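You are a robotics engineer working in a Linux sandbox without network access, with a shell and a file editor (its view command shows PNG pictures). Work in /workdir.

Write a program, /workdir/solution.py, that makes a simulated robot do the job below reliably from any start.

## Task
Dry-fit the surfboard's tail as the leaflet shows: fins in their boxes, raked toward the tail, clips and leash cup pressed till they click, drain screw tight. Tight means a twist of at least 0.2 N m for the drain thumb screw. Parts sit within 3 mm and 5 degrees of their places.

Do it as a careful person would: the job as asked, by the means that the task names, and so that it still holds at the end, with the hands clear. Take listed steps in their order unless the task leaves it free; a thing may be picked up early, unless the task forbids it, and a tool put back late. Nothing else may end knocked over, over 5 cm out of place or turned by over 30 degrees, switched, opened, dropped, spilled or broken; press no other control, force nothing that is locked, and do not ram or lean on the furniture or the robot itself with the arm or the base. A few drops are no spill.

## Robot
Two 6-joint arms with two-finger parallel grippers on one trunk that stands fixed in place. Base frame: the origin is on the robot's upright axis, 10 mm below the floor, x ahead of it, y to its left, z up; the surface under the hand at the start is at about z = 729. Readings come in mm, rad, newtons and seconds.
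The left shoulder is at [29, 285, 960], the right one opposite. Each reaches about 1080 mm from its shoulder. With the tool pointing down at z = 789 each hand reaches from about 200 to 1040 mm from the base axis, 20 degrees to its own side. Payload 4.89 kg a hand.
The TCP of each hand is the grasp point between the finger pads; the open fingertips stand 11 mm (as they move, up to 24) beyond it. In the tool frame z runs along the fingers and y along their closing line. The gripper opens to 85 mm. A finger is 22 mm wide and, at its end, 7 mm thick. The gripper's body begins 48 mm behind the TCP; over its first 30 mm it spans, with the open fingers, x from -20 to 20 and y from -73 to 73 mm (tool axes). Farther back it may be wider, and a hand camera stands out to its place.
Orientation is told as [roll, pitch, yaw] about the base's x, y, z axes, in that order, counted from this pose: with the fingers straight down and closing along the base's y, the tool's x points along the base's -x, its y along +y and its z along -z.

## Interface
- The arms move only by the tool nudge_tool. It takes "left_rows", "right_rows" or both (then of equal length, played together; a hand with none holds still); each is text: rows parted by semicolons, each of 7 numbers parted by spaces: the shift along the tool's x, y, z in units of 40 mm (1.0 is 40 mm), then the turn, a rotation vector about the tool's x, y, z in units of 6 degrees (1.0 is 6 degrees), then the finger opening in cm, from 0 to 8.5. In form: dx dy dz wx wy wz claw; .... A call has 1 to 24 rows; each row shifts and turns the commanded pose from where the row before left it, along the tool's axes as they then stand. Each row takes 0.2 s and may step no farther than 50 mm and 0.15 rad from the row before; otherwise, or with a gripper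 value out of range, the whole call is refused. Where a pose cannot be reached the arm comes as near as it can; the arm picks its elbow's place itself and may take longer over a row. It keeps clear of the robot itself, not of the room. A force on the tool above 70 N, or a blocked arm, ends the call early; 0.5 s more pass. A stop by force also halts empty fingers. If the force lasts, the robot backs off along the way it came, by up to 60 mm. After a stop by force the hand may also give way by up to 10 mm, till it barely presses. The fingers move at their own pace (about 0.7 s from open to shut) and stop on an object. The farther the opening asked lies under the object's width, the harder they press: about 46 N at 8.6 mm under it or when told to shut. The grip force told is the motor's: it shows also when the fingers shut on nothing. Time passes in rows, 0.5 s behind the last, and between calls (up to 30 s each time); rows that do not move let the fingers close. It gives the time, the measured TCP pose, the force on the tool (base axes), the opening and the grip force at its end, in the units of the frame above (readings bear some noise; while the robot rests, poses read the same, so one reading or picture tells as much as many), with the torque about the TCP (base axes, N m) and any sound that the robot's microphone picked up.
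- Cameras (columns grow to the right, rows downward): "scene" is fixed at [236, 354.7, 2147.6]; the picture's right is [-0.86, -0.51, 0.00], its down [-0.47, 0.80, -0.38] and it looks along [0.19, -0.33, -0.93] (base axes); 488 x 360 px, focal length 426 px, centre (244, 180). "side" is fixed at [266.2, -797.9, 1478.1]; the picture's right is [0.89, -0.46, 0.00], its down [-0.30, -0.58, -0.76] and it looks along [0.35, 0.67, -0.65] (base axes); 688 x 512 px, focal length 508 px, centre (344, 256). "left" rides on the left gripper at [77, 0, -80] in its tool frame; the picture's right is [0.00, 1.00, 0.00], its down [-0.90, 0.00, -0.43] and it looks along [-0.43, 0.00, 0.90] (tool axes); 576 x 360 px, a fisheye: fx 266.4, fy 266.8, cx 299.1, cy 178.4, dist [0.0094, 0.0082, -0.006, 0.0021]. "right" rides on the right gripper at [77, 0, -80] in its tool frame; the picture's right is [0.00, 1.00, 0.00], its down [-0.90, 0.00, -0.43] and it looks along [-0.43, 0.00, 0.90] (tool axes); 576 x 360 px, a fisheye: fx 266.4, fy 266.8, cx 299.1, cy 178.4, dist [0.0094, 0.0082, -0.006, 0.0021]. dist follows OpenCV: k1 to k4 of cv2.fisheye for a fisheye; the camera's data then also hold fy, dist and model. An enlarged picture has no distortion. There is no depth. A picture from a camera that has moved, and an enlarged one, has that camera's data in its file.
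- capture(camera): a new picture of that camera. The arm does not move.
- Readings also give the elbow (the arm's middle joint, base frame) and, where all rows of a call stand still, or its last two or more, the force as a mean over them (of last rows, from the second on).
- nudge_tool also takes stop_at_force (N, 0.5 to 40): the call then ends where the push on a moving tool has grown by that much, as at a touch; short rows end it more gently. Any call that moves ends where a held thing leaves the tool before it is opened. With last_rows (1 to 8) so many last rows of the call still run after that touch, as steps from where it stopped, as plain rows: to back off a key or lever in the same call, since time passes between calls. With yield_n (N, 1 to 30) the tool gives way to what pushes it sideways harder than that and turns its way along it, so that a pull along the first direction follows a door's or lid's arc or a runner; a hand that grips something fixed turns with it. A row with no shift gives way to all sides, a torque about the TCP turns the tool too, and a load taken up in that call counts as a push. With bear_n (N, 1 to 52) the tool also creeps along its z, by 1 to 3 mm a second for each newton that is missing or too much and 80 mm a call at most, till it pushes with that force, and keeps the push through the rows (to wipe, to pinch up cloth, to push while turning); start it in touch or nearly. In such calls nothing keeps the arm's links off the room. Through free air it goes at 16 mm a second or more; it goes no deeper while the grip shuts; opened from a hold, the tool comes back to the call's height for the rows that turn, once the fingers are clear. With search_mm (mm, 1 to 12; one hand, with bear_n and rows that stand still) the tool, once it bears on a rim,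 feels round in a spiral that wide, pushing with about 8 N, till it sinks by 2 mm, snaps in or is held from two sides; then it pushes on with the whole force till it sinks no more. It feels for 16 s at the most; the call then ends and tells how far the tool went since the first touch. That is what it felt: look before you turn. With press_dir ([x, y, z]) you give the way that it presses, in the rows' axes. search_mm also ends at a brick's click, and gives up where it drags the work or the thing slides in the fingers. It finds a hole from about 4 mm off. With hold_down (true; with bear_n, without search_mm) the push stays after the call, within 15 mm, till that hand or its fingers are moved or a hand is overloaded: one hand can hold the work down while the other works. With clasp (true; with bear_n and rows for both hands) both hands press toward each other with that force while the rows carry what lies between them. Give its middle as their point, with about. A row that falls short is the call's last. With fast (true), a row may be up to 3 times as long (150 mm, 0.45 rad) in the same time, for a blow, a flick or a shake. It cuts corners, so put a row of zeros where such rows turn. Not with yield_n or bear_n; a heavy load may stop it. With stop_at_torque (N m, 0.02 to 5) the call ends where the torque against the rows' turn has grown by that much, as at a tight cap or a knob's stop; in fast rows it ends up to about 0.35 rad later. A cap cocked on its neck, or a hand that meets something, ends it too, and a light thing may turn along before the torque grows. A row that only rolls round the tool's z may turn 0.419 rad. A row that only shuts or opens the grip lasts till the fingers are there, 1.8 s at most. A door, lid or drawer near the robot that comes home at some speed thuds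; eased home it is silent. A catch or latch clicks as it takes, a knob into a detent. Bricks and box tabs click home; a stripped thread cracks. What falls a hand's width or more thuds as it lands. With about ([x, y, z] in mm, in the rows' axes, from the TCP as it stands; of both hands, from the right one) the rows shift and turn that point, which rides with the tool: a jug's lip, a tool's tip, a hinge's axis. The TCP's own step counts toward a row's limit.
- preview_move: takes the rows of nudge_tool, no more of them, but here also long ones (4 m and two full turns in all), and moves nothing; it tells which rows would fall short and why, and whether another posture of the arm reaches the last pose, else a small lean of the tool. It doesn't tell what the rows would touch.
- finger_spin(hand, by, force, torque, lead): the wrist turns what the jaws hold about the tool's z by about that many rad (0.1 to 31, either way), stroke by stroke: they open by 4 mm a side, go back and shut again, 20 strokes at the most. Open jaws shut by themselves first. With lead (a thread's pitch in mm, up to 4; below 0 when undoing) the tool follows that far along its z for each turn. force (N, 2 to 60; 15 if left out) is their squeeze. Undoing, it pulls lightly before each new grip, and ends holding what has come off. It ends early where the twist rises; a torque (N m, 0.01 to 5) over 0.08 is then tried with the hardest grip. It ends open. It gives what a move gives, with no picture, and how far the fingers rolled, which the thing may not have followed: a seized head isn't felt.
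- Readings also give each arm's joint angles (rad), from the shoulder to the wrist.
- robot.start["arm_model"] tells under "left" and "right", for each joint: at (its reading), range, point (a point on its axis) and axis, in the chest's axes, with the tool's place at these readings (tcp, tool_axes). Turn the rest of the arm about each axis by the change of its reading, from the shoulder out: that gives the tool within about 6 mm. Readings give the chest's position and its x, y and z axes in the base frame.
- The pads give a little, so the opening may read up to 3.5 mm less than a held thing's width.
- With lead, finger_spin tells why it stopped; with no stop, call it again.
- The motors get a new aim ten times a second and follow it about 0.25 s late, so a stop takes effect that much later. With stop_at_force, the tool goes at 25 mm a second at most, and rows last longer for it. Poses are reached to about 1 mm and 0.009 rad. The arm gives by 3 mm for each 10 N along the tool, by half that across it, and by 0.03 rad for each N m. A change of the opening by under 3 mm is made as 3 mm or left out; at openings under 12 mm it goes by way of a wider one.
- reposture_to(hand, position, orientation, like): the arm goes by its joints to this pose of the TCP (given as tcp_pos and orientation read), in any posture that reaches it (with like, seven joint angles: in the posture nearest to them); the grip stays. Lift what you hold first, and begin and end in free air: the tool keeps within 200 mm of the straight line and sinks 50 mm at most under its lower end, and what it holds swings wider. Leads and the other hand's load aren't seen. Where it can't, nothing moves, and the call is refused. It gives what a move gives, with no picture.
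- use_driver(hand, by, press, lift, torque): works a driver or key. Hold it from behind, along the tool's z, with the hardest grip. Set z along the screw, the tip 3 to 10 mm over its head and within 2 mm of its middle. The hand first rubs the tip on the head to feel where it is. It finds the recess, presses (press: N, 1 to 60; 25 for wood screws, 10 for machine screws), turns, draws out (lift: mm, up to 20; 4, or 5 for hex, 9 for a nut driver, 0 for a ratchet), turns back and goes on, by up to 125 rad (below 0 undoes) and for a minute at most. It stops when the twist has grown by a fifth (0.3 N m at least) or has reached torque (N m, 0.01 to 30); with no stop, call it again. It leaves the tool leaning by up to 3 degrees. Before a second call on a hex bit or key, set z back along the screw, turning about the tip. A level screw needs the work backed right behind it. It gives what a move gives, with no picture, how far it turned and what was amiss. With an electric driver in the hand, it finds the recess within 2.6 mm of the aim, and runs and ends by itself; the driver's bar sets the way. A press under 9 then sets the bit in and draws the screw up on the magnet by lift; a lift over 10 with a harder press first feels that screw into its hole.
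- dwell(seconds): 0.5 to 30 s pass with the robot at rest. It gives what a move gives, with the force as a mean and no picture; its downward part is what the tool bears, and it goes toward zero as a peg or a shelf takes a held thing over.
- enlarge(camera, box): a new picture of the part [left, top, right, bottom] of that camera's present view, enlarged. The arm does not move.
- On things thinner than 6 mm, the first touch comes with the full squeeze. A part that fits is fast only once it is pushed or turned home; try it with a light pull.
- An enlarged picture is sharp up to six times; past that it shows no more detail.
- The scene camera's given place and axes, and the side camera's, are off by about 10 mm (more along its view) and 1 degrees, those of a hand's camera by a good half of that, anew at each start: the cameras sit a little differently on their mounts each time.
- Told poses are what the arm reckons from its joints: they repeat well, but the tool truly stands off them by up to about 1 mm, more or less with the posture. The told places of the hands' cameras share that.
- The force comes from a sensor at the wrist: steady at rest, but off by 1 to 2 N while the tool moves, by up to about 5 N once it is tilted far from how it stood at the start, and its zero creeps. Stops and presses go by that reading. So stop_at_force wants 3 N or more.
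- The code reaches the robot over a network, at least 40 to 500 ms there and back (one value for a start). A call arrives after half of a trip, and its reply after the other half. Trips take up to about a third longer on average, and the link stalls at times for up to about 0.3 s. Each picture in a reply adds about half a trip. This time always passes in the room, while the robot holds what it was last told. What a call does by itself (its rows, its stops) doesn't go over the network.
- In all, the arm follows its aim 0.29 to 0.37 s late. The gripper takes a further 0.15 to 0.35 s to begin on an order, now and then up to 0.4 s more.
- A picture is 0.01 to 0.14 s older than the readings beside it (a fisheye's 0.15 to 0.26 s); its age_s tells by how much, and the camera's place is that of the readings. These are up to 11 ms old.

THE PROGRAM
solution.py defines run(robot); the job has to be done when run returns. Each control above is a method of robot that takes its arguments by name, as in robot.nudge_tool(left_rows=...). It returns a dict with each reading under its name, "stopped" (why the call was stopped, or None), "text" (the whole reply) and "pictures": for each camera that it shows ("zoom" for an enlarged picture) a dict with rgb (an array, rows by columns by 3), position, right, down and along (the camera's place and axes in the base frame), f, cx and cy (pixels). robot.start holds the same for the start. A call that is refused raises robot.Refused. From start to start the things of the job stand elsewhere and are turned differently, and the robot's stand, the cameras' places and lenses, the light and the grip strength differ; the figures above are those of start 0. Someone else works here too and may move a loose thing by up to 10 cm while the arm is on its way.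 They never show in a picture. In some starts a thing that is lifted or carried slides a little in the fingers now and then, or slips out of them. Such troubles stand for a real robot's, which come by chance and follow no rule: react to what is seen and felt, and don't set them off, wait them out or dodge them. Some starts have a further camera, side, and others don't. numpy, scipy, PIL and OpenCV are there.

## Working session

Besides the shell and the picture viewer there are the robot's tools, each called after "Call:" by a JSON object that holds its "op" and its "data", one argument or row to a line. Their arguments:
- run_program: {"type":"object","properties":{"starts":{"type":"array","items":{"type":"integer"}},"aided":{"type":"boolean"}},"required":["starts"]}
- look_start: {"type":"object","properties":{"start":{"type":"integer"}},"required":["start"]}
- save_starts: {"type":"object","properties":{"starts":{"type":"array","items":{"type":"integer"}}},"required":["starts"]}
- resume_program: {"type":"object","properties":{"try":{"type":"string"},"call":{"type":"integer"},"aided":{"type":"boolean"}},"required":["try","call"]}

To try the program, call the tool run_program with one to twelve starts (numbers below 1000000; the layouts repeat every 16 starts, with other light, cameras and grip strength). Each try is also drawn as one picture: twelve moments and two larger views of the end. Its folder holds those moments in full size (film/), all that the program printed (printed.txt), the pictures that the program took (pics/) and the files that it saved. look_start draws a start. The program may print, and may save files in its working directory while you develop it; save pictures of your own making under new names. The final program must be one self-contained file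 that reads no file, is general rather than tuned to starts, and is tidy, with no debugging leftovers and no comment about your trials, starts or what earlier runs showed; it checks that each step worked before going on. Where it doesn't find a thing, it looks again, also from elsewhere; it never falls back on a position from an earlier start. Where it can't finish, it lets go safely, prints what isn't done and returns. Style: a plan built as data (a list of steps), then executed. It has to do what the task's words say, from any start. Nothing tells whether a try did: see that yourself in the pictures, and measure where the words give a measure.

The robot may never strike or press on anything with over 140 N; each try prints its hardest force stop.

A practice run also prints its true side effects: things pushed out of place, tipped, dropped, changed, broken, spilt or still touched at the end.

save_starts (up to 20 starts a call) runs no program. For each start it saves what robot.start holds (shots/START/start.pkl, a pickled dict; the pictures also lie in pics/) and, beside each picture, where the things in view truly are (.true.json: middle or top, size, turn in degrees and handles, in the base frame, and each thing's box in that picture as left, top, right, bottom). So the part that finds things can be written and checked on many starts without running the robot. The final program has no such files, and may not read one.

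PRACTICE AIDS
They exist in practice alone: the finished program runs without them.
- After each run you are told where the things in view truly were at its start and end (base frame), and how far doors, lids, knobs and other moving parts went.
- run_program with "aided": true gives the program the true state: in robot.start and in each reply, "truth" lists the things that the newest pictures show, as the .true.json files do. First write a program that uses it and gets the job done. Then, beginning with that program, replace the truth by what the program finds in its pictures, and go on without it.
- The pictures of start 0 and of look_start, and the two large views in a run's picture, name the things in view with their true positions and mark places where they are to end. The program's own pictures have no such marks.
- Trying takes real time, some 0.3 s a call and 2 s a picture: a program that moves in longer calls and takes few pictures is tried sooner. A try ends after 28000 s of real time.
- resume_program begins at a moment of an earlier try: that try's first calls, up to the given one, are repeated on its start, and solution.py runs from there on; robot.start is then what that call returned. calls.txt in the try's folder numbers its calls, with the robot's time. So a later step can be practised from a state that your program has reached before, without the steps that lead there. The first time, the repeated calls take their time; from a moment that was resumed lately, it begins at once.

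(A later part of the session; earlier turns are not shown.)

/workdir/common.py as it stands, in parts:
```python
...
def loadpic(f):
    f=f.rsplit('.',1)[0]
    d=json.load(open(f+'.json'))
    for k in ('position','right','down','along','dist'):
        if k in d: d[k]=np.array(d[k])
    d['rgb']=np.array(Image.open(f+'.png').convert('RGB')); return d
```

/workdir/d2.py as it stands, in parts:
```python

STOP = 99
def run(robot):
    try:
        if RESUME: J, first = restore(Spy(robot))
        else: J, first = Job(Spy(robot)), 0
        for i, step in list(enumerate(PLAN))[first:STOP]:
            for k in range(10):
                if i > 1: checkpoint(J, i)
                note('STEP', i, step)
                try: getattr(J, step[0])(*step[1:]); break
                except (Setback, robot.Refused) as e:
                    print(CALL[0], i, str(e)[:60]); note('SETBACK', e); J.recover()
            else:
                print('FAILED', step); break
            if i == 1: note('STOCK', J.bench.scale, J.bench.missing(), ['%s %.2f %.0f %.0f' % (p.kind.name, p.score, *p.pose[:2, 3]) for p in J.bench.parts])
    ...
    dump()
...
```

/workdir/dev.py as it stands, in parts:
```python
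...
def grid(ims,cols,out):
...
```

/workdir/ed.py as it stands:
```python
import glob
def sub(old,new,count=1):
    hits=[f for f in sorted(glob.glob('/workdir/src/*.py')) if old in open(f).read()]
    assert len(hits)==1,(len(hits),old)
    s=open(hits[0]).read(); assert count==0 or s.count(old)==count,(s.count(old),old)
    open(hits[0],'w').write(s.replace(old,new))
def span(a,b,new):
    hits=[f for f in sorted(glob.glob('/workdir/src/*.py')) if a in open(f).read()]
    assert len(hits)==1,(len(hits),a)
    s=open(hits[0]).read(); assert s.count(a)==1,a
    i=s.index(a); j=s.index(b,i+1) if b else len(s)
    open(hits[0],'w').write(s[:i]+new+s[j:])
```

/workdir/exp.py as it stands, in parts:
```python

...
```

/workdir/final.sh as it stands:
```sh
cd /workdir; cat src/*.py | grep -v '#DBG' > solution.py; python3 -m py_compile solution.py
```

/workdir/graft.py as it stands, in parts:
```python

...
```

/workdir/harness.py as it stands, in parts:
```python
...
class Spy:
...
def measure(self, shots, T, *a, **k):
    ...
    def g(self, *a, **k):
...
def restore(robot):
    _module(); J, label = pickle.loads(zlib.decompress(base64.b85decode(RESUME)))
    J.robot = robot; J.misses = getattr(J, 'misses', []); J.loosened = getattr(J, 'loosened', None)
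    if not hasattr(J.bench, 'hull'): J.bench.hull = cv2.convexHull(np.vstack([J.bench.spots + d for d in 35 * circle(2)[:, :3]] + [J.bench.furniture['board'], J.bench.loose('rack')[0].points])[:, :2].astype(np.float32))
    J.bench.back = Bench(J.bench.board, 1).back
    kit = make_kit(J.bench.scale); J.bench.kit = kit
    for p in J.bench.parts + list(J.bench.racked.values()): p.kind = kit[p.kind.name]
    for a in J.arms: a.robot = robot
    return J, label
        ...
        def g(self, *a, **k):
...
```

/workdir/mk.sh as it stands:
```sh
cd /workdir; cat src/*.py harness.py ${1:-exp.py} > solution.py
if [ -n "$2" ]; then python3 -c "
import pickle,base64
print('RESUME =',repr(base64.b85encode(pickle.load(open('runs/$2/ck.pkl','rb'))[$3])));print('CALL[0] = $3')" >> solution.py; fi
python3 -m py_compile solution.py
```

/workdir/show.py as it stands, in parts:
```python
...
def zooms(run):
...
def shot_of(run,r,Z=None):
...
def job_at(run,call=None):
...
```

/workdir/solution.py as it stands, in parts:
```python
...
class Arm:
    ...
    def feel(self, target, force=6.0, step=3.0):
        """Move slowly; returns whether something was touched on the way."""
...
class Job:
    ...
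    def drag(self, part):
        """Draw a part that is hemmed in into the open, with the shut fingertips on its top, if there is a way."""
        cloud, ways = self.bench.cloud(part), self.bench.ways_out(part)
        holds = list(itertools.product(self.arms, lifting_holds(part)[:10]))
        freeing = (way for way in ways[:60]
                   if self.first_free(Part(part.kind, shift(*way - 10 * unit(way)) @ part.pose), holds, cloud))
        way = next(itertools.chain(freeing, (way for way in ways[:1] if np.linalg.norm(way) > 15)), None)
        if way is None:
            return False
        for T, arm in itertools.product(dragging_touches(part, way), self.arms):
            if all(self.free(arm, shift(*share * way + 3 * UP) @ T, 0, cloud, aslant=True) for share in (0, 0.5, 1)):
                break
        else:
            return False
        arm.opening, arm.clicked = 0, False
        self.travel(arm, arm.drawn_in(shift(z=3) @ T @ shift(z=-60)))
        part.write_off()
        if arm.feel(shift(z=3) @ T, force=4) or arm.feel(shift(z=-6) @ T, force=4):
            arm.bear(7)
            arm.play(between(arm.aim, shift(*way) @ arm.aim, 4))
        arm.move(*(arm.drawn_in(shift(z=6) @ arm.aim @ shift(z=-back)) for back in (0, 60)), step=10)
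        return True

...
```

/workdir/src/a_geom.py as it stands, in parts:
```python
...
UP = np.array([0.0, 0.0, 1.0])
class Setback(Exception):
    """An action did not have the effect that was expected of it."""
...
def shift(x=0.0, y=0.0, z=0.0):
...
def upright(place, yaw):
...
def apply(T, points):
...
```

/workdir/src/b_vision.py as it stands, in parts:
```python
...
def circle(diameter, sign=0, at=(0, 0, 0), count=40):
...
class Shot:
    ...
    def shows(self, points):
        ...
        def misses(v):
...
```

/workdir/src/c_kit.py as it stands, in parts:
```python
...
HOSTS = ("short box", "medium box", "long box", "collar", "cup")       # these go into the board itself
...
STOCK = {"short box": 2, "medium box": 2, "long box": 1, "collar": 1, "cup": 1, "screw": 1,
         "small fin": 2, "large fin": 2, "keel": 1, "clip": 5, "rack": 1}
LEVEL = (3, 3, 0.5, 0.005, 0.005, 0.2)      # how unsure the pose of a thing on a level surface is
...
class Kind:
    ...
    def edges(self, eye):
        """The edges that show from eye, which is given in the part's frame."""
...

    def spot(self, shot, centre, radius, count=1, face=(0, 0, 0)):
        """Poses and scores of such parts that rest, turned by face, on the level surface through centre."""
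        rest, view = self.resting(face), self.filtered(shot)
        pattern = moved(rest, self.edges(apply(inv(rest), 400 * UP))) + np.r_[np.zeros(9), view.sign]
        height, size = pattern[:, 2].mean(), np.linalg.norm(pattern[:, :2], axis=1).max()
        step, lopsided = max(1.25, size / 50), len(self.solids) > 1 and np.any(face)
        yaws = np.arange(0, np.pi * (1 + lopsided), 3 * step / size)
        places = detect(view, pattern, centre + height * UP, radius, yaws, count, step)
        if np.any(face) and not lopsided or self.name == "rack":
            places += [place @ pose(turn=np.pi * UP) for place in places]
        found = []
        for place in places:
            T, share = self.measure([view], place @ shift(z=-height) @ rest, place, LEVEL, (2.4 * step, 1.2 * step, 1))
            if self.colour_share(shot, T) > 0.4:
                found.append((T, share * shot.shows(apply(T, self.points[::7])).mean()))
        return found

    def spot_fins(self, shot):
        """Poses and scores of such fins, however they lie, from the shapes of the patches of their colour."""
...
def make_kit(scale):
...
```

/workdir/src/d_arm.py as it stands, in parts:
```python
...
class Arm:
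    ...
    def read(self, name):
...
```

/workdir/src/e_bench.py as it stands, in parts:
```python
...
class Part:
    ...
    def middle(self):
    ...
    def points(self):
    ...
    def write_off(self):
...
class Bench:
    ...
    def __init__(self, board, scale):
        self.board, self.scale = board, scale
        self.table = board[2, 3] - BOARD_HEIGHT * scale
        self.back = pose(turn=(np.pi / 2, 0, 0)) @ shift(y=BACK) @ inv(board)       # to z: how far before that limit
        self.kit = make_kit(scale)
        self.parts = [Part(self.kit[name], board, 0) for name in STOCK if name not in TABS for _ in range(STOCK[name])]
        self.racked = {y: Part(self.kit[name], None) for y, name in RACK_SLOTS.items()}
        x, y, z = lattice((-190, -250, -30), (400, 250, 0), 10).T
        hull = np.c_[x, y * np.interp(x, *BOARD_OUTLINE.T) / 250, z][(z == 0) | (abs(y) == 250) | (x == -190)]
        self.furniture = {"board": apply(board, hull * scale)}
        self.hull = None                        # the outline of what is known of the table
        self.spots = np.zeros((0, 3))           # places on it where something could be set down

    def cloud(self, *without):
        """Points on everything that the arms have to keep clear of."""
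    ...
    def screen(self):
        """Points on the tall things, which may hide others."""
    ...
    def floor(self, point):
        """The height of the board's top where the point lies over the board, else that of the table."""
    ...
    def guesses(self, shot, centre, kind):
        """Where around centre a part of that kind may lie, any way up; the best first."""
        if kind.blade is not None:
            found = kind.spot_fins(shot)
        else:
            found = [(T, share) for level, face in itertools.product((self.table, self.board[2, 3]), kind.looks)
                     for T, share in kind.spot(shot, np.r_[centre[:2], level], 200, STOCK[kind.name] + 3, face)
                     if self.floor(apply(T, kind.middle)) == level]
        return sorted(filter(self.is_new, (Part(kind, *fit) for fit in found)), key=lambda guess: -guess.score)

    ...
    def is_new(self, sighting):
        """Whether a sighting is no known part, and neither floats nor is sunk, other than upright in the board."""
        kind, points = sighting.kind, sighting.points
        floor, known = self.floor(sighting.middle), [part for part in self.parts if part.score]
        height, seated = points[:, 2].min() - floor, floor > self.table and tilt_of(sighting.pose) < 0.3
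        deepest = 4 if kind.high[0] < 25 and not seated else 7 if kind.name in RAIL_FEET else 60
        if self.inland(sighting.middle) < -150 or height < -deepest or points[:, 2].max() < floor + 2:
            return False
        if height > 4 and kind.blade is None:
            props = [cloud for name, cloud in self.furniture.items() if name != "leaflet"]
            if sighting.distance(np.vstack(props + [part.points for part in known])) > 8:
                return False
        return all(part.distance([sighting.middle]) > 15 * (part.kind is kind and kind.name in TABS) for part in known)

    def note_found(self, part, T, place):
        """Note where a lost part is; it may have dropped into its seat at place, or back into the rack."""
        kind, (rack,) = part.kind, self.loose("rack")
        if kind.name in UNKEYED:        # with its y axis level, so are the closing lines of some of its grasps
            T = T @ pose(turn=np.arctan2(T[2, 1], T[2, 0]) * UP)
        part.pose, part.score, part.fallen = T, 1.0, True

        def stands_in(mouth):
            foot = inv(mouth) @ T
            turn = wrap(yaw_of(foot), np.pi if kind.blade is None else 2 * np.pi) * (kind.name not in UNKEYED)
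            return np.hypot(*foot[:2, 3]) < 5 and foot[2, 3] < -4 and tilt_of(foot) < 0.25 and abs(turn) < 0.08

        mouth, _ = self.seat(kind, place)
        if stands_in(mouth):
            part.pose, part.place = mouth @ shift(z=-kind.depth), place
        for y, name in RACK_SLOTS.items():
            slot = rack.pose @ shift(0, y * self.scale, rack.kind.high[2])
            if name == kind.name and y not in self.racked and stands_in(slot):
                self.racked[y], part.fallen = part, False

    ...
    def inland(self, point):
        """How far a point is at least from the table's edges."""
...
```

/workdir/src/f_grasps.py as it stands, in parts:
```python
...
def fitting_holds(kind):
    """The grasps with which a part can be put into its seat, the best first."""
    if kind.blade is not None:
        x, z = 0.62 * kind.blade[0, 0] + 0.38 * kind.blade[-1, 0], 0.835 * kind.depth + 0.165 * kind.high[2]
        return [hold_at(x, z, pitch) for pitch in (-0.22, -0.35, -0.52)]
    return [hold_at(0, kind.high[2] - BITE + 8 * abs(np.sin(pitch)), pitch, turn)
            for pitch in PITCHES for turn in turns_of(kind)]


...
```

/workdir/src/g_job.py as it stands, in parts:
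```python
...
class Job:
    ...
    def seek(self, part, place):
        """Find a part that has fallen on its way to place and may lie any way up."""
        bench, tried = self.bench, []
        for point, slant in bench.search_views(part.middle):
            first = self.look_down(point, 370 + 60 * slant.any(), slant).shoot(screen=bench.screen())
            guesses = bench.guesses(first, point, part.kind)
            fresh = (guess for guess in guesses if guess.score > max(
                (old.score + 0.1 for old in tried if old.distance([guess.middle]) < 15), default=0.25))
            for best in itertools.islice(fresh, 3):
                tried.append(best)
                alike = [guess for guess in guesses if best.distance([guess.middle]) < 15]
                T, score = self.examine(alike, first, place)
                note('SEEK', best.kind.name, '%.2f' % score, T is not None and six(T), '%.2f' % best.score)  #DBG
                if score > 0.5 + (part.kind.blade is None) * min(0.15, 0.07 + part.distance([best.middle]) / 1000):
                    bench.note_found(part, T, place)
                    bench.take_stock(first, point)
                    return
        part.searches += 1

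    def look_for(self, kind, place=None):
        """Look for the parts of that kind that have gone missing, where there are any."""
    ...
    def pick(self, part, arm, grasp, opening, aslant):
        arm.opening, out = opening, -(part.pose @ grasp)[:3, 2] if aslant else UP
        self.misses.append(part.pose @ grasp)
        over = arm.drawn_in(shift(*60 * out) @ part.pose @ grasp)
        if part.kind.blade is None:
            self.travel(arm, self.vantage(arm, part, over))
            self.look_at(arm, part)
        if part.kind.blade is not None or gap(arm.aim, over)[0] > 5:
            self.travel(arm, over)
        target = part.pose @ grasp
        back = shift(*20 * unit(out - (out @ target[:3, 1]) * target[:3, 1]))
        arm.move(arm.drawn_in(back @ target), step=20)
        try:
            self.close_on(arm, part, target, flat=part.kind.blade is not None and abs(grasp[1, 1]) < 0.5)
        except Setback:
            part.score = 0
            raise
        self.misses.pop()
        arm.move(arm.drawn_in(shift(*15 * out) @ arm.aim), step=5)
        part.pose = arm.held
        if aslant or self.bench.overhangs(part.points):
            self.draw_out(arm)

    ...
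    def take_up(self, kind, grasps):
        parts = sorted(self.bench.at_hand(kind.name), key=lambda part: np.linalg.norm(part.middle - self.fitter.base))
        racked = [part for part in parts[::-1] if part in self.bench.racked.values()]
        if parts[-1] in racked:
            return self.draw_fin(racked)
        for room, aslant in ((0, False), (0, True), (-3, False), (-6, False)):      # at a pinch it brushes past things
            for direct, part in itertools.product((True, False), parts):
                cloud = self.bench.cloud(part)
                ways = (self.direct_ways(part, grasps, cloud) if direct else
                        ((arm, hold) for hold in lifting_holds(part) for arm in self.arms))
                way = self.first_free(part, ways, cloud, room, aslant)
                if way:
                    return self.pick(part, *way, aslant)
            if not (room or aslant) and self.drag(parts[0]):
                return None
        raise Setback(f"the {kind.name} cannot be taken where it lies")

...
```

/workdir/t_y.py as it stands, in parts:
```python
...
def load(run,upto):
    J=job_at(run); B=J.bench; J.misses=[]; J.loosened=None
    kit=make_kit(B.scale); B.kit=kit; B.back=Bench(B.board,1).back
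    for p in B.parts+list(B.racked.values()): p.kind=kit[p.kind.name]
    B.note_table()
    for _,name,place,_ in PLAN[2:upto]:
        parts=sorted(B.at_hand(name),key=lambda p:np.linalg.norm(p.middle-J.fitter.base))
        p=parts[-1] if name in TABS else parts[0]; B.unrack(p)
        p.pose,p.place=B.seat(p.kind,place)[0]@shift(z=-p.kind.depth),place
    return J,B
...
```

View /workdir/v/m.png

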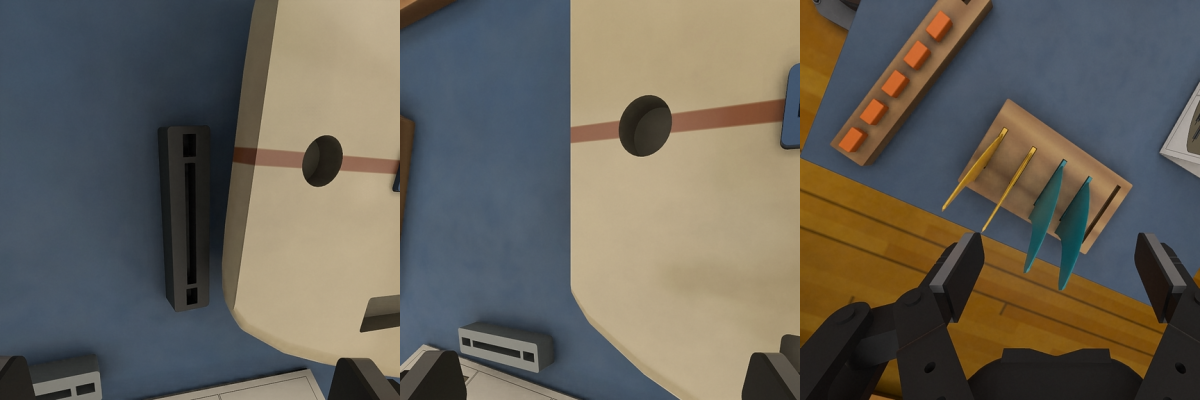

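```bash
cd /workdir && sed -n 4,12p show.py | cut -c1-220; cat > t_h2.py <<'E'
exec(open('/workdir/t_y.py').read())
run='064_start146'; Z=zooms(run); J=job_at(run,64); B=J.bench
kit=make_kit(B.scale); B.kit=kit
for p in B.parts: p.kind=kit[p.kind.name]
R=pickle.load(open(f'runs/{run}/rec.pkl','rb')); k=kit['short box']; true=upright((771.6,108.9,B.table),1.397); ims=[]
for c in [c for c in Z if 106<c<160 or c in(66,68)]:
    r=[r for r in R if r['call']==c and 'spot' in r['who']]
    if not r: continue
    sh=shot_of(run,r[0],Z); sh.screen=B.screen()
    T,q=k.measure([sh],true,true,LEVEL)
    f=k.spot(sh,true[:3,3],200,5)
    print(c,sh.eye[:3,3].round(),'shown %.2f share %.2f'%(sh.shows(apply(true,k.points[::7])).mean(),q),[('%.2f'%s,B.is_new(Part(k,T)),B.floor(apply(T,k.middle))==B.table) for T,s in f if np.linalg.norm(T[:2,3]-true[:2,3])<10])
    ims.append(cv2.resize(loadpic(Z[c])['rgb'],(300,300),interpolation=cv2.INTER_AREA))
grid(ims[:8],4,'v/m.png')
E
python3 t_h2.py; grep -n "^def detect" -A32 src/b_vision.py
```

```text
def zooms(run):
    fs=sorted(glob.glob(f'/workdir/runs/{run}/pics/*_zoom.png'),key=lambda f:int(f.split('/')[-1].split('_')[0]))
    calls=[int(re.match(r'\s*(\d+)',l).group(1)) for l in open(f'/workdir/runs/{run}/calls.txt') if 'enlarge' in l]
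    calls=calls[len(calls)-len(fs):] if len(fs)<len(calls) else calls
    last=max(int(l.split()[0]) for l in open(f'/workdir/runs/{run}/log.txt') if l[:1].isdigit())
    off=int(open(f'/workdir/runs/{run}/calls.txt').read().split('\n')[-2].split()[0])-last
    return dict(zip([c-off for c in calls],fs))
def shot_of(run,r,Z=None):
    sh=Shot(loadpic((Z or zooms(run))[r['call']]),np.eye(4)); sh.eye=r['eye']; return sh
66 [ 694.   72. 1109.] shown 0.65 share 0.84 []
68 [ 724.   48. 1104.] shown 0.68 share 0.92 []
110 [ 729.  124. 1107.] shown 0.60 share 0.84 []
136 [ 625.  -53. 1111.] shown 0.78 share 0.84 []
211:def detect(shot, edges, centre, radius, yaws, count, step):
212-    """The likeliest upright poses, near centre and at its height, of a flat pattern of edges."""
213-    half = int(np.linalg.norm(edges[:, :2], axis=1).max() / step) + 2
214-    image, points, valid = shot.plan_view(centre, radius + half * step, step / 2)
215-    image, points, valid = cv2.GaussianBlur(image, (0, 0), 1.6)[::2, ::2], points[::2, ::2], valid[::2, ::2]
216-    gy, gx = (g * valid[..., None] for g in np.gradient(np.log(image + 20), axis=(0, 1)))
217-    power = (gx ** 2 + gy ** 2).mean(2) + 0.025 ** 2
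218-    fields = np.dstack([gx.mean(2) / np.sqrt(power), gy.mean(2) / np.sqrt(power),
219-                        (gx ** 2 - gy ** 2).mean(2) / power, 2 * (gx * gy).mean(2) / power]).astype(np.float32)
220-    scores = []
221-    for yaw in yaws:
222-        turned = moved(upright((0, 0, 0), yaw), edges)
223-        column, row = np.round(turned[:, :2] / step).astype(int).T + half
224-        nx, ny, sign = turned[:, 6], turned[:, 7], turned[:, 9]
225-        template = np.zeros((2 * half + 1, 2 * half + 1, 4), np.float32)
226-        np.add.at(template, (row, column),
227-                  np.c_[sign * nx, sign * ny, (sign == 0) * (nx ** 2 - ny ** 2), (sign == 0) * 2 * nx * ny])
228-        scores.append(cv2.matchTemplate(fields, template / len(edges), cv2.TM_CCORR))
229-    score, which = np.max(scores, 0), np.argmax(scores, 0)
230-    found = []
231-    for _ in range(count):
232-        row, column = np.unravel_index(score.argmax(), score.shape)
233-        if score[row, column] < 0.25:
234-            break
235-        found.append(upright(points[row + half, column + half], yaws[which[row, column]]))
236-        cv2.circle(score, (int(column), int(row)), 11, -1.0, -1)
237-    return found
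238-
```

View /workdir/v/m.png

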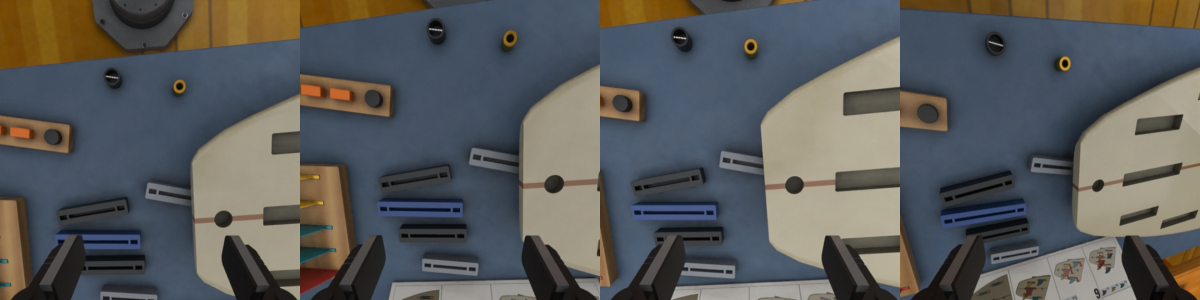

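```bash
cd /workdir && grep -n "detect(" src/*.py | cut -c1-150; python3 - <<'E'
exec(open('/workdir/ed.py').read())
sub('''def detect(shot, edges, centre, radius, yaws, count, step):
    """The likeliest upright poses, near centre and at its height, of a flat pattern of edges."""''',
'''def detect(shot, edges, centre, radius, yaws, step):
    """Upright poses, near centre and at its height, of a flat pattern of edges; the likeliest first."""''')
span('''    found = []
    for _ in range(count):
        row, column = np.unravel''','''    return found
''','''    while score.max() > 0.25:
        row, column = np.unravel_index(score.argmax(), score.shape)
        yield upright(points[row + half, column + half], yaws[which[row, column]])
        cv2.circle(score, (int(column), int(row)), 11, -1.0, -1)
@@@''')
sub('@@@    return found\n','')
sub('''count=1, face=(0, 0, 0)):
        """Poses and scores of such parts that rest''','''count=1, face=(0, 0, 0), plausible=lambda T: True):
        """Poses and scores of such parts that rest''')
sub('''        places = detect(view, pattern, centre + height * UP, radius, yaws, count, step)
''','''        peaks, below = detect(view, pattern, centre + height * UP, radius, yaws, step), shift(z=-height) @ rest
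        places = list(itertools.islice((place for place in peaks if plausible(place @ below)), count))
''')
sub('self.measure([view], place @ shift(z=-height) @ rest, place,','self.measure([view], place @ below, place,')
sub('''        if kind.blade is not None:
            found = kind.spot_fins(shot)
''','''        def plausible(T):
            return self.is_new(Part(kind, T)) and shot.shows(apply(T, kind.points[::7])).mean() > 0.25

        if kind.blade is not None:
            found = kind.spot_fins(shot)
''')
sub('200, STOCK[kind.name] + 3, face)','200, 5, face, plausible)')
sub('''        if self.inland(sighting.middle) < -150 or height < -deepest or points[:, 2].max() < floor + 2:
            return False
''','''        proud = 8 if kind.name in HOSTS and not seated else 2       # an empty pocket looks like a box's underside
        if self.inland(sighting.middle) < -150 or height < -deepest or points[:, 2].max() < floor + proud:
            return False
        if sum(np.linalg.norm(sighting.middle - find) < 8 for find in self.finds) > 2:      # never came to anything
            return False
''')
sub('''        self.spots = np.zeros((0, 3))           # places on it where something could be set down
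''','''        self.spots = np.zeros((0, 3))           # places on it where something could be set down
        self.finds = []                         # where lost parts seemed to be, since one was last taken
''')
sub('''        part.pose, part.score, part.fallen = T, 1.0, True
''','''        part.pose, part.score, part.fallen = T, 1.0, True
        self.finds.append(part.middle)
''')
sub('''        part.searches += 1
''','''        part.searches += 1
        bench.finds.clear()
''')
sub('''        self.misses.pop()
''','''        self.misses.pop()
        self.bench.finds.clear()
''')
sub('''        raise Setback(f"the {kind.name} cannot be taken where it lies")''','''        parts[0].write_off()
        raise Setback(f"the {kind.name} cannot be taken where it lies")''')
E
sed -i "s/    J.bench.back = Bench(J.bench.board, 1).back/    J.bench.back = Bench(J.bench.board, 1).back; J.bench.finds = getattr(J.bench, 'finds', [])/" harness.py
sed -i "s/J.misses=\[\]; J.loosened=None/J.misses=[]; J.loosened=None; B.finds=[]/" t_y.py
cat > t_h2.py <<'E'
exec(open('/workdir/t_y.py').read())
run='064_start146'; Z=zooms(run); J=job_at(run,64); B=J.bench; B.finds=[]
kit=make_kit(B.scale); B.kit=kit
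for p in B.parts: p.kind=kit[p.kind.name]
R=pickle.load(open(f'runs/{run}/rec.pkl','rb')); k=kit['short box']; true=upright((771.6,108.9,B.table),1.397)
for c in (110,136):
    r=[r for r in R if r['call']==c and 'spot' in r['who']]
    sh=shot_of(run,r[0],Z); sh.screen=B.screen(); t0=time.time()
    print(c,[('%.2f'%g.score,*g.middle.round().astype(int).tolist()) for g in B.guesses(sh,true[:3,3],k)[:7]],'%.0fs'%(time.time()-t0))
E
head -2 show.py | cut -c1-200; python3 t_h2.py
```

```text
src/b_vision.py:211:def detect(shot, edges, centre, radius, yaws, count, step):
src/c_kit.py:184:        places = detect(view, pattern, centre + height * UP, radius, yaws, count, step)
exec(open('/workdir/dev.py').read())
import sys,re,os
110 [('0.51', 771, 109, 739), ('0.51', 771, 108, 738), ('0.51', 771, 108, 738), ('0.49', 875, -6, 741), ('0.49', 883, -12, 743), ('0.44', 970, -83, 742), ('0.41', 842, -5, 739)] 7s
136 [('0.65', 771, 109, 739), ('0.63', 883, -23, 742), ('0.60', 882, -11, 742), ('0.47', 772, 109, 739), ('0.46', 772, 109, 739), ('0.43', 963, 20, 739), ('0.43', 963, 20, 739)] 6s
```

```bash
cd /workdir && sh mk.sh d2.py 064_start146 64 && echo ok
```

```text
ok
```

Call:
{"op": "resume_program", "data": {
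  "try": "064_start146",
  "call": 64
}}

```text
start 146: the program ran to its end; ended at 441 s after 79 calls; force stops 0; side effects: none; picture: runs/065_start146/film.png
truly, at the start (base frame, mm): long fin box middle [860.0, -38.0, 739.0], turned -90.0 degrees; keel fin middle [1000.0, -284.0, 820.0], turned 89.0 degrees; short fin box middle [716.0, 65.0, 739.0], turned -99.0 degrees; small side fin middle [799.0, -281.0, 792.0], turned 89.0 degrees; short fin box middle [980.0, 18.0, 739.0], turned -93.0 degrees; small side fin middle [849.0, -282.0, 792.0], turned 89.0 degrees; medium fin box middle [913.0, -15.0, 739.0], turned -88.0 degrees; large side fin middle [899.0, -284.0, 801.0], turned 89.0 degrees; medium fin box middle [804.0, -45.0, 739.0], turned -80.0 degrees; large side fin middle [949.0, -285.0, 801.0], turned 89.0 degrees; drain collar middle [592.0, 108.0, 739.0], turned -93.0 degrees; lock clip middle [639.0, -346.0, 749.0], turned -97.0 degrees; lock clip middle [645.0, -299.0, 749.0], turned -97.0 degrees; lock clip middle [651.0, -251.0, 749.0], turned -97.0 degrees; lock clip middle [658.0, -203.0, 749.0], turned -97.0 degrees; lock clip middle [664.0, -156.0, 749.0], turned -97.0 degrees
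truly, at the end (base frame, mm): long fin box middle [860.0, -38.0, 739.0], turned -90.0 degrees; keel fin middle [1000.0, -284.0, 820.0], turned 89.0 degrees; short fin box middle [680.0, 289.0, 797.0], turned -85.0 degrees; small side fin middle [799.0, -281.0, 792.0], turned 89.0 degrees; short fin box middle [980.0, 18.0, 739.0], turned -93.0 degrees; small side fin middle [849.0, -282.0, 792.0], turned 89.0 degrees; medium fin box middle [913.0, -15.0, 739.0], turned -88.0 degrees; large side fin middle [899.0, -284.0, 801.0], turned 89.0 degrees; medium fin box middle [804.0, -45.0, 739.0], turned -80.0 degrees; large side fin middle [949.0, -285.0, 801.0], turned 89.0 degrees; drain collar middle [592.0, 108.0, 739.0], turned -93.0 degrees; lock clip middle [639.0, -346.0, 749.0], turned -97.0 degrees; lock clip middle [645.0, -299.0, 749.0], turned -97.0 degrees; lock clip middle [651.0, -251.0, 749.0], turned -97.0 degrees; lock clip middle [658.0, -203.0, 749.0], turned -97.0 degrees; lock clip middle [664.0, -156.0, 749.0], turned -97.0 degrees
DONE
```

```bash
cd /workdir && python3 -c "
import pickle
for r in ('064_start146','064_start152'): print(list(pickle.load(open('runs/%s/ck.pkl'%r,'rb'))))"; (cat exp.py graft.py; echo "STOP=6; GRAFT=(194,5,(733,30))") > d3.py; sh mk.sh d3.py 064_start152 $(python3 -c "
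import pickle;print(min(pickle.load(open('runs/064_start152/ck.pkl','rb'))))") && echo ok
```

```text
[55, 64, 191]
[51]
ok
```

Call:
{"op": "resume_program", "data": {
  "try": "063_start152",
  "call": 194
}}

```text
start 152: the program ran to its end; ended at 767 s after 80 calls; force stops 0; side effects: none; picture: runs/066_start152/film.png
truly, at the start (base frame, mm): long fin box middle [723.0, -65.0, 722.0], turned -87.0 degrees; keel fin middle [783.0, -405.0, 803.0], turned 66.0 degrees; short fin box middle [543.0, -21.0, 722.0], turned -98.0 degrees; small side fin middle [599.0, -324.0, 775.0], turned 66.0 degrees; short fin box middle [857.0, -93.0, 722.0], turned -88.0 degrees; small side fin middle [645.0, -345.0, 775.0], turned 66.0 degrees; medium fin box middle [793.0, -111.0, 722.0], turned -84.0 degrees; large side fin middle [690.0, -366.0, 784.0], turned 66.0 degrees; medium fin box middle [661.0, -56.0, 722.0], turned -84.0 degrees; large side fin middle [736.0, -386.0, 784.0], turned 66.0 degrees; drain collar middle [446.0, 141.0, 722.0], turned -82.0 degrees; lock clip middle [501.0, -372.0, 731.0], turned -90.0 degrees; lock clip middle [501.0, -324.0, 731.0], turned -90.0 degrees; lock clip middle [501.0, -276.0, 731.0], turned -90.0 degrees; lock clip middle [501.0, -227.0, 731.0], turned -90.0 degrees; lock clip middle [500.0, -179.0, 731.0], turned -90.0 degrees
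truly, at the end (base frame, mm): long fin box middle [687.0, 226.0, 780.0], turned -92.0 degrees; keel fin middle [783.0, -405.0, 803.0], turned 66.0 degrees; short fin box middle [581.0, 215.0, 780.0], turned -92.0 degrees; small side fin middle [599.0, -324.0, 775.0], turned 66.0 degrees; short fin box middle [857.0, -93.0, 722.0], turned -88.0 degrees; small side fin middle [645.0, -345.0, 775.0], turned 66.0 degrees; medium fin box middle [852.0, 358.0, 780.0], turned -92.0 degrees; large side fin middle [690.0, -366.0, 784.0], turned 66.0 degrees; medium fin box middle [532.0, 367.0, 780.0], turned -92.0 degrees; large side fin middle [736.0, -386.0, 784.0], turned 66.0 degrees; drain collar middle [446.0, 141.0, 722.0], turned -82.0 degrees; lock clip middle [501.0, -372.0, 731.0], turned -90.0 degrees; lock clip middle [501.0, -324.0, 731.0], turned -90.0 degrees; lock clip middle [501.0, -276.0, 731.0], turned -90.0 degrees; lock clip middle [501.0, -227.0, 731.0], turned -90.0 degrees; lock clip middle [500.0, -179.0, 731.0], turned -90.0 degrees
DONE
```

```bash
cd /workdir && grep -A22 '> drag' runs/066_start152/log.txt | cut -c1-130 | head -18; (cat exp.py graft.py; echo "STOP=13; GRAFT=(406,11,None)") > d3.py; sh mk.sh d3.py 064_start146 55 && echo ok
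```

```text
202 > drag medium box [733.64 30.57 710.98 | -0 1 76]
203    . nudge l t=562  [ 398.8  678.4 1121. ] F [ 0.1  0.7 -0.6] w 85.2  
204    . nudge l t=563  [ 399.9  680.8 1120.3] F [-0.8 -0.3  0.3] w 85.2  
205    . nudge r t=570  [733.  -23.8 802.3] F [-0.9 -0.4 -2.3] w 0.0  
206    . nudge r t=573  [733.3 -20.7 803.5] F [-0.8 -0.6 -2.4] w 0.0  
207    . nudge r t=578 stop=4 [733.7  22.7 761.2] F [-0.8 -0.6 -2. ] w 0.0  
208    . nudge r t=579 stop=4 [734.   20.6 753.5] F [-0.5  0.3 -0.3] w 0.0  
209    . nudge r t=581  [733.9 -21.6 800.8] F [-0.6  0.1 -2.7] w 0.0  
209 > seek medium box [733.64 30.57 710.98 | -0 1 76] front right
210    . nudge r t=586  [ 402.9 -681.4 1120.8] F [ 0.5  0.1 -0.5] w 0.0  
211    . nudge r t=588  [ 400.1 -679.9 1119.5] F [ 0.7 -0.1 -0.3] w 0.0  
212    . nudge l t=593  [759.6  43.4 985.8] F [0.6 0.2 0.2] w 85.2  
213    . nudge l t=594  [759.6  43.5 985.7] F [0.3 0.2 0.2] w 85.2  
215    . nudge l t=603  [741.2 -32.7 888.5] F [ 0.3 -0.7 -1.3] w 85.2  
217    . nudge l t=607  [777.5 107.1 873.5] F [0.1 0.  0.6] w 85.2  
218 SEEK medium box 1.06 [733.45 29.88 710.54 | -0 1 72] 0.60
218 > drag medium box [733.45 29.88 710.54 | -0 1 72]
219    . nudge l t=633  [ 400.4  679.9 1119.6] F [ 0.4 -0.2 -0.3] w 85.2  
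ok
```

Call:
{"op": "resume_program", "data": {
  "try": "063_start146",
  "call": 406
}}

```text
start 146: the program ran to its end; ended at 1204 s after 100 calls; force stops 0; side effects: none; picture: runs/067_start146/film.png
truly, at the start (base frame, mm): long fin box middle [860.0, -38.0, 739.0], turned -90.0 degrees; keel fin middle [1000.0, -284.0, 820.0], turned 89.0 degrees; short fin box middle [716.0, 65.0, 739.0], turned -99.0 degrees; small side fin middle [799.0, -281.0, 792.0], turned 89.0 degrees; short fin box middle [980.0, 18.0, 739.0], turned -93.0 degrees; small side fin middle [849.0, -282.0, 792.0], turned 89.0 degrees; medium fin box middle [913.0, -15.0, 739.0], turned -88.0 degrees; large side fin middle [899.0, -284.0, 801.0], turned 89.0 degrees; medium fin box middle [804.0, -45.0, 739.0], turned -80.0 degrees; large side fin middle [949.0, -285.0, 801.0], turned 89.0 degrees; drain collar middle [592.0, 108.0, 739.0], turned -93.0 degrees; lock clip middle [639.0, -346.0, 749.0], turned -97.0 degrees; lock clip middle [645.0, -299.0, 749.0], turned -97.0 degrees; lock clip middle [651.0, -251.0, 749.0], turned -97.0 degrees; lock clip middle [658.0, -203.0, 749.0], turned -97.0 degrees; lock clip middle [664.0, -156.0, 749.0], turned -97.0 degrees
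truly, at the end (base frame, mm): long fin box middle [784.0, 313.0, 797.0], turned -85.0 degrees; keel fin middle [786.0, 287.0, 874.0], turned 95.0 degrees; short fin box middle [679.0, 289.0, 797.0], turned -85.0 degrees; small side fin middle [800.0, -281.0, 792.0], turned 89.0 degrees; short fin box middle [890.0, 306.0, 797.0], turned -85.0 degrees; small side fin middle [850.0, -282.0, 792.0], turned 89.0 degrees; medium fin box middle [931.0, 460.0, 797.0], turned -85.0 degrees; large side fin middle [933.0, 432.0, 856.0], turned 95.0 degrees; medium fin box middle [615.0, 434.0, 797.0], turned -85.0 degrees; large side fin middle [618.0, 406.0, 856.0], turned 95.0 degrees; drain collar middle [770.0, 485.0, 797.0], turned -113.0 degrees; lock clip middle [639.0, -346.0, 749.0], turned -97.0 degrees; lock clip middle [645.0, -299.0, 749.0], turned -97.0 degrees; lock clip middle [651.0, -251.0, 749.0], turned -97.0 degrees; lock clip middle [658.0, -203.0, 749.0], turned -97.0 degrees; lock clip middle [664.0, -156.0, 749.0], turned -97.0 degrees
DONE
```

```bash
cd /workdir && awk '$1>=220 && $1<=245' runs/066_start152/log.txt | cut -c1-130 | head -26
```

```text
220    . nudge l t=634  [ 400.5  679.8 1119.5] F [ 0.2 -0.1 -0.2] w 85.2  
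221    . nudge r t=640  [758.1 -16.4 801.1] F [ 0.6  1.2 -2.6] w 0.0  
222    . nudge r t=642  [759.6 -14.7 803.7] F [ 0.2  0.7 -2.7] w 0.0  
223    . nudge r t=647 stop=4 [737.9  22.6 760.9] F [ 0.7  0.8 -2.1] w 0.0  
224    . nudge r t=648 stop=4 [737.9  22.6 755.6] F [ 0.2  1.  -1.3] w 0.0 TOUCH 
225    . nudge r t=650  [737.9  22.6 755.5] F [-0.7  1.2  3.2] w 0.0  
226    . nudge r t=652  [738.1  22.6 755.5] F [-1.6  1.1  5.5] w 0.0  
227    . nudge r t=654  [738.3  22.7 755.5] F [-2.   0.5  7.8] w 0.0  
228    . nudge r t=658  [711.5 -40.8 753.9] F [0.9 2.1 1.5] w 0.0  
229    . nudge r t=660  [732.3 -79.  799.7] F [-0.1  1.4 -2.1] w 0.0  
230    . nudge r t=661  [732.6 -78.2 801.5] F [ 0.1  1.2 -2.6] w 0.0  
230 > seek medium box [733.45 29.88 710.54 | -0 1 72] front right
231    . nudge r t=667  [ 398.5 -680.3 1119.1] F [ 0.6  0.3 -0.3] w 0.0  
232    . nudge r t=667  [ 400.  -679.5 1120.3] F [ 0.4  0.  -0.3] w 0.0  
233    . nudge l t=673  [759.4  42.1 986.7] F [-0.5 -0.8  1.5] w 85.2  
234    . nudge l t=674  [759.3  42.  986.7] F [-0.8 -0.8  1.5] w 85.2  
236    . nudge l t=686  [ 400.3  679.9 1119.8] F [ 0.7 -0.2  0.2] w 85.2  
237    . nudge l t=687  [ 400.4  679.8 1119.8] F [ 0.6 -0.2  0. ] w 85.2  
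238    . nudge r t=693  [ 788.2 -103.8  857.9] F [ 1.1  1.2 -1.8] w 85.2  
239    . nudge r t=694  [ 788.2 -104.   858.1] F [ 0.9  1.2 -2. ] w 85.2  
241    . nudge r t=698  [716.7  39.4 878.8] F [ 1.1 -0.7  0.1] w 85.2  
242 SEEK medium box 1.03 [707.44 -33.34 710.59 | -2 1 414] 0.97
242 > pick medium box [707.44 -33.34 710.59 | -2 1 414] left [0.00 0.00 37.22 | 0 3142 0] 37.02258736196336 False
243    . nudge r t=707  [ 399.3 -679.5 1120.4] F [ 0.9  0.2 -0.5] w 85.2  
244    . nudge r t=708  [ 399.7 -679.3 1120.2] F [ 0.6  0.4 -0.3] w 85.2  
245    . nudge l t=715  [693.7  -2.2 822.8] F [0.5 0.3 0. ] w 37.2  
```

```bash
cd /workdir && python3 - <<'E'
exec(open('/workdir/ed.py').read())
sub('arm.feel(shift(z=-6) @ T, force=4)','arm.feel(shift(z=-12) @ T, force=4)')
E
sh final.sh && awk 'length>120' solution.py | wc -l && cp solution.py bak/final_0700.py && cp -r src bak/src_0700; python3 -m pyflakes solution.py 2>&1 | head -5
```

```text
0
python3.13: No module named pyflakes
```

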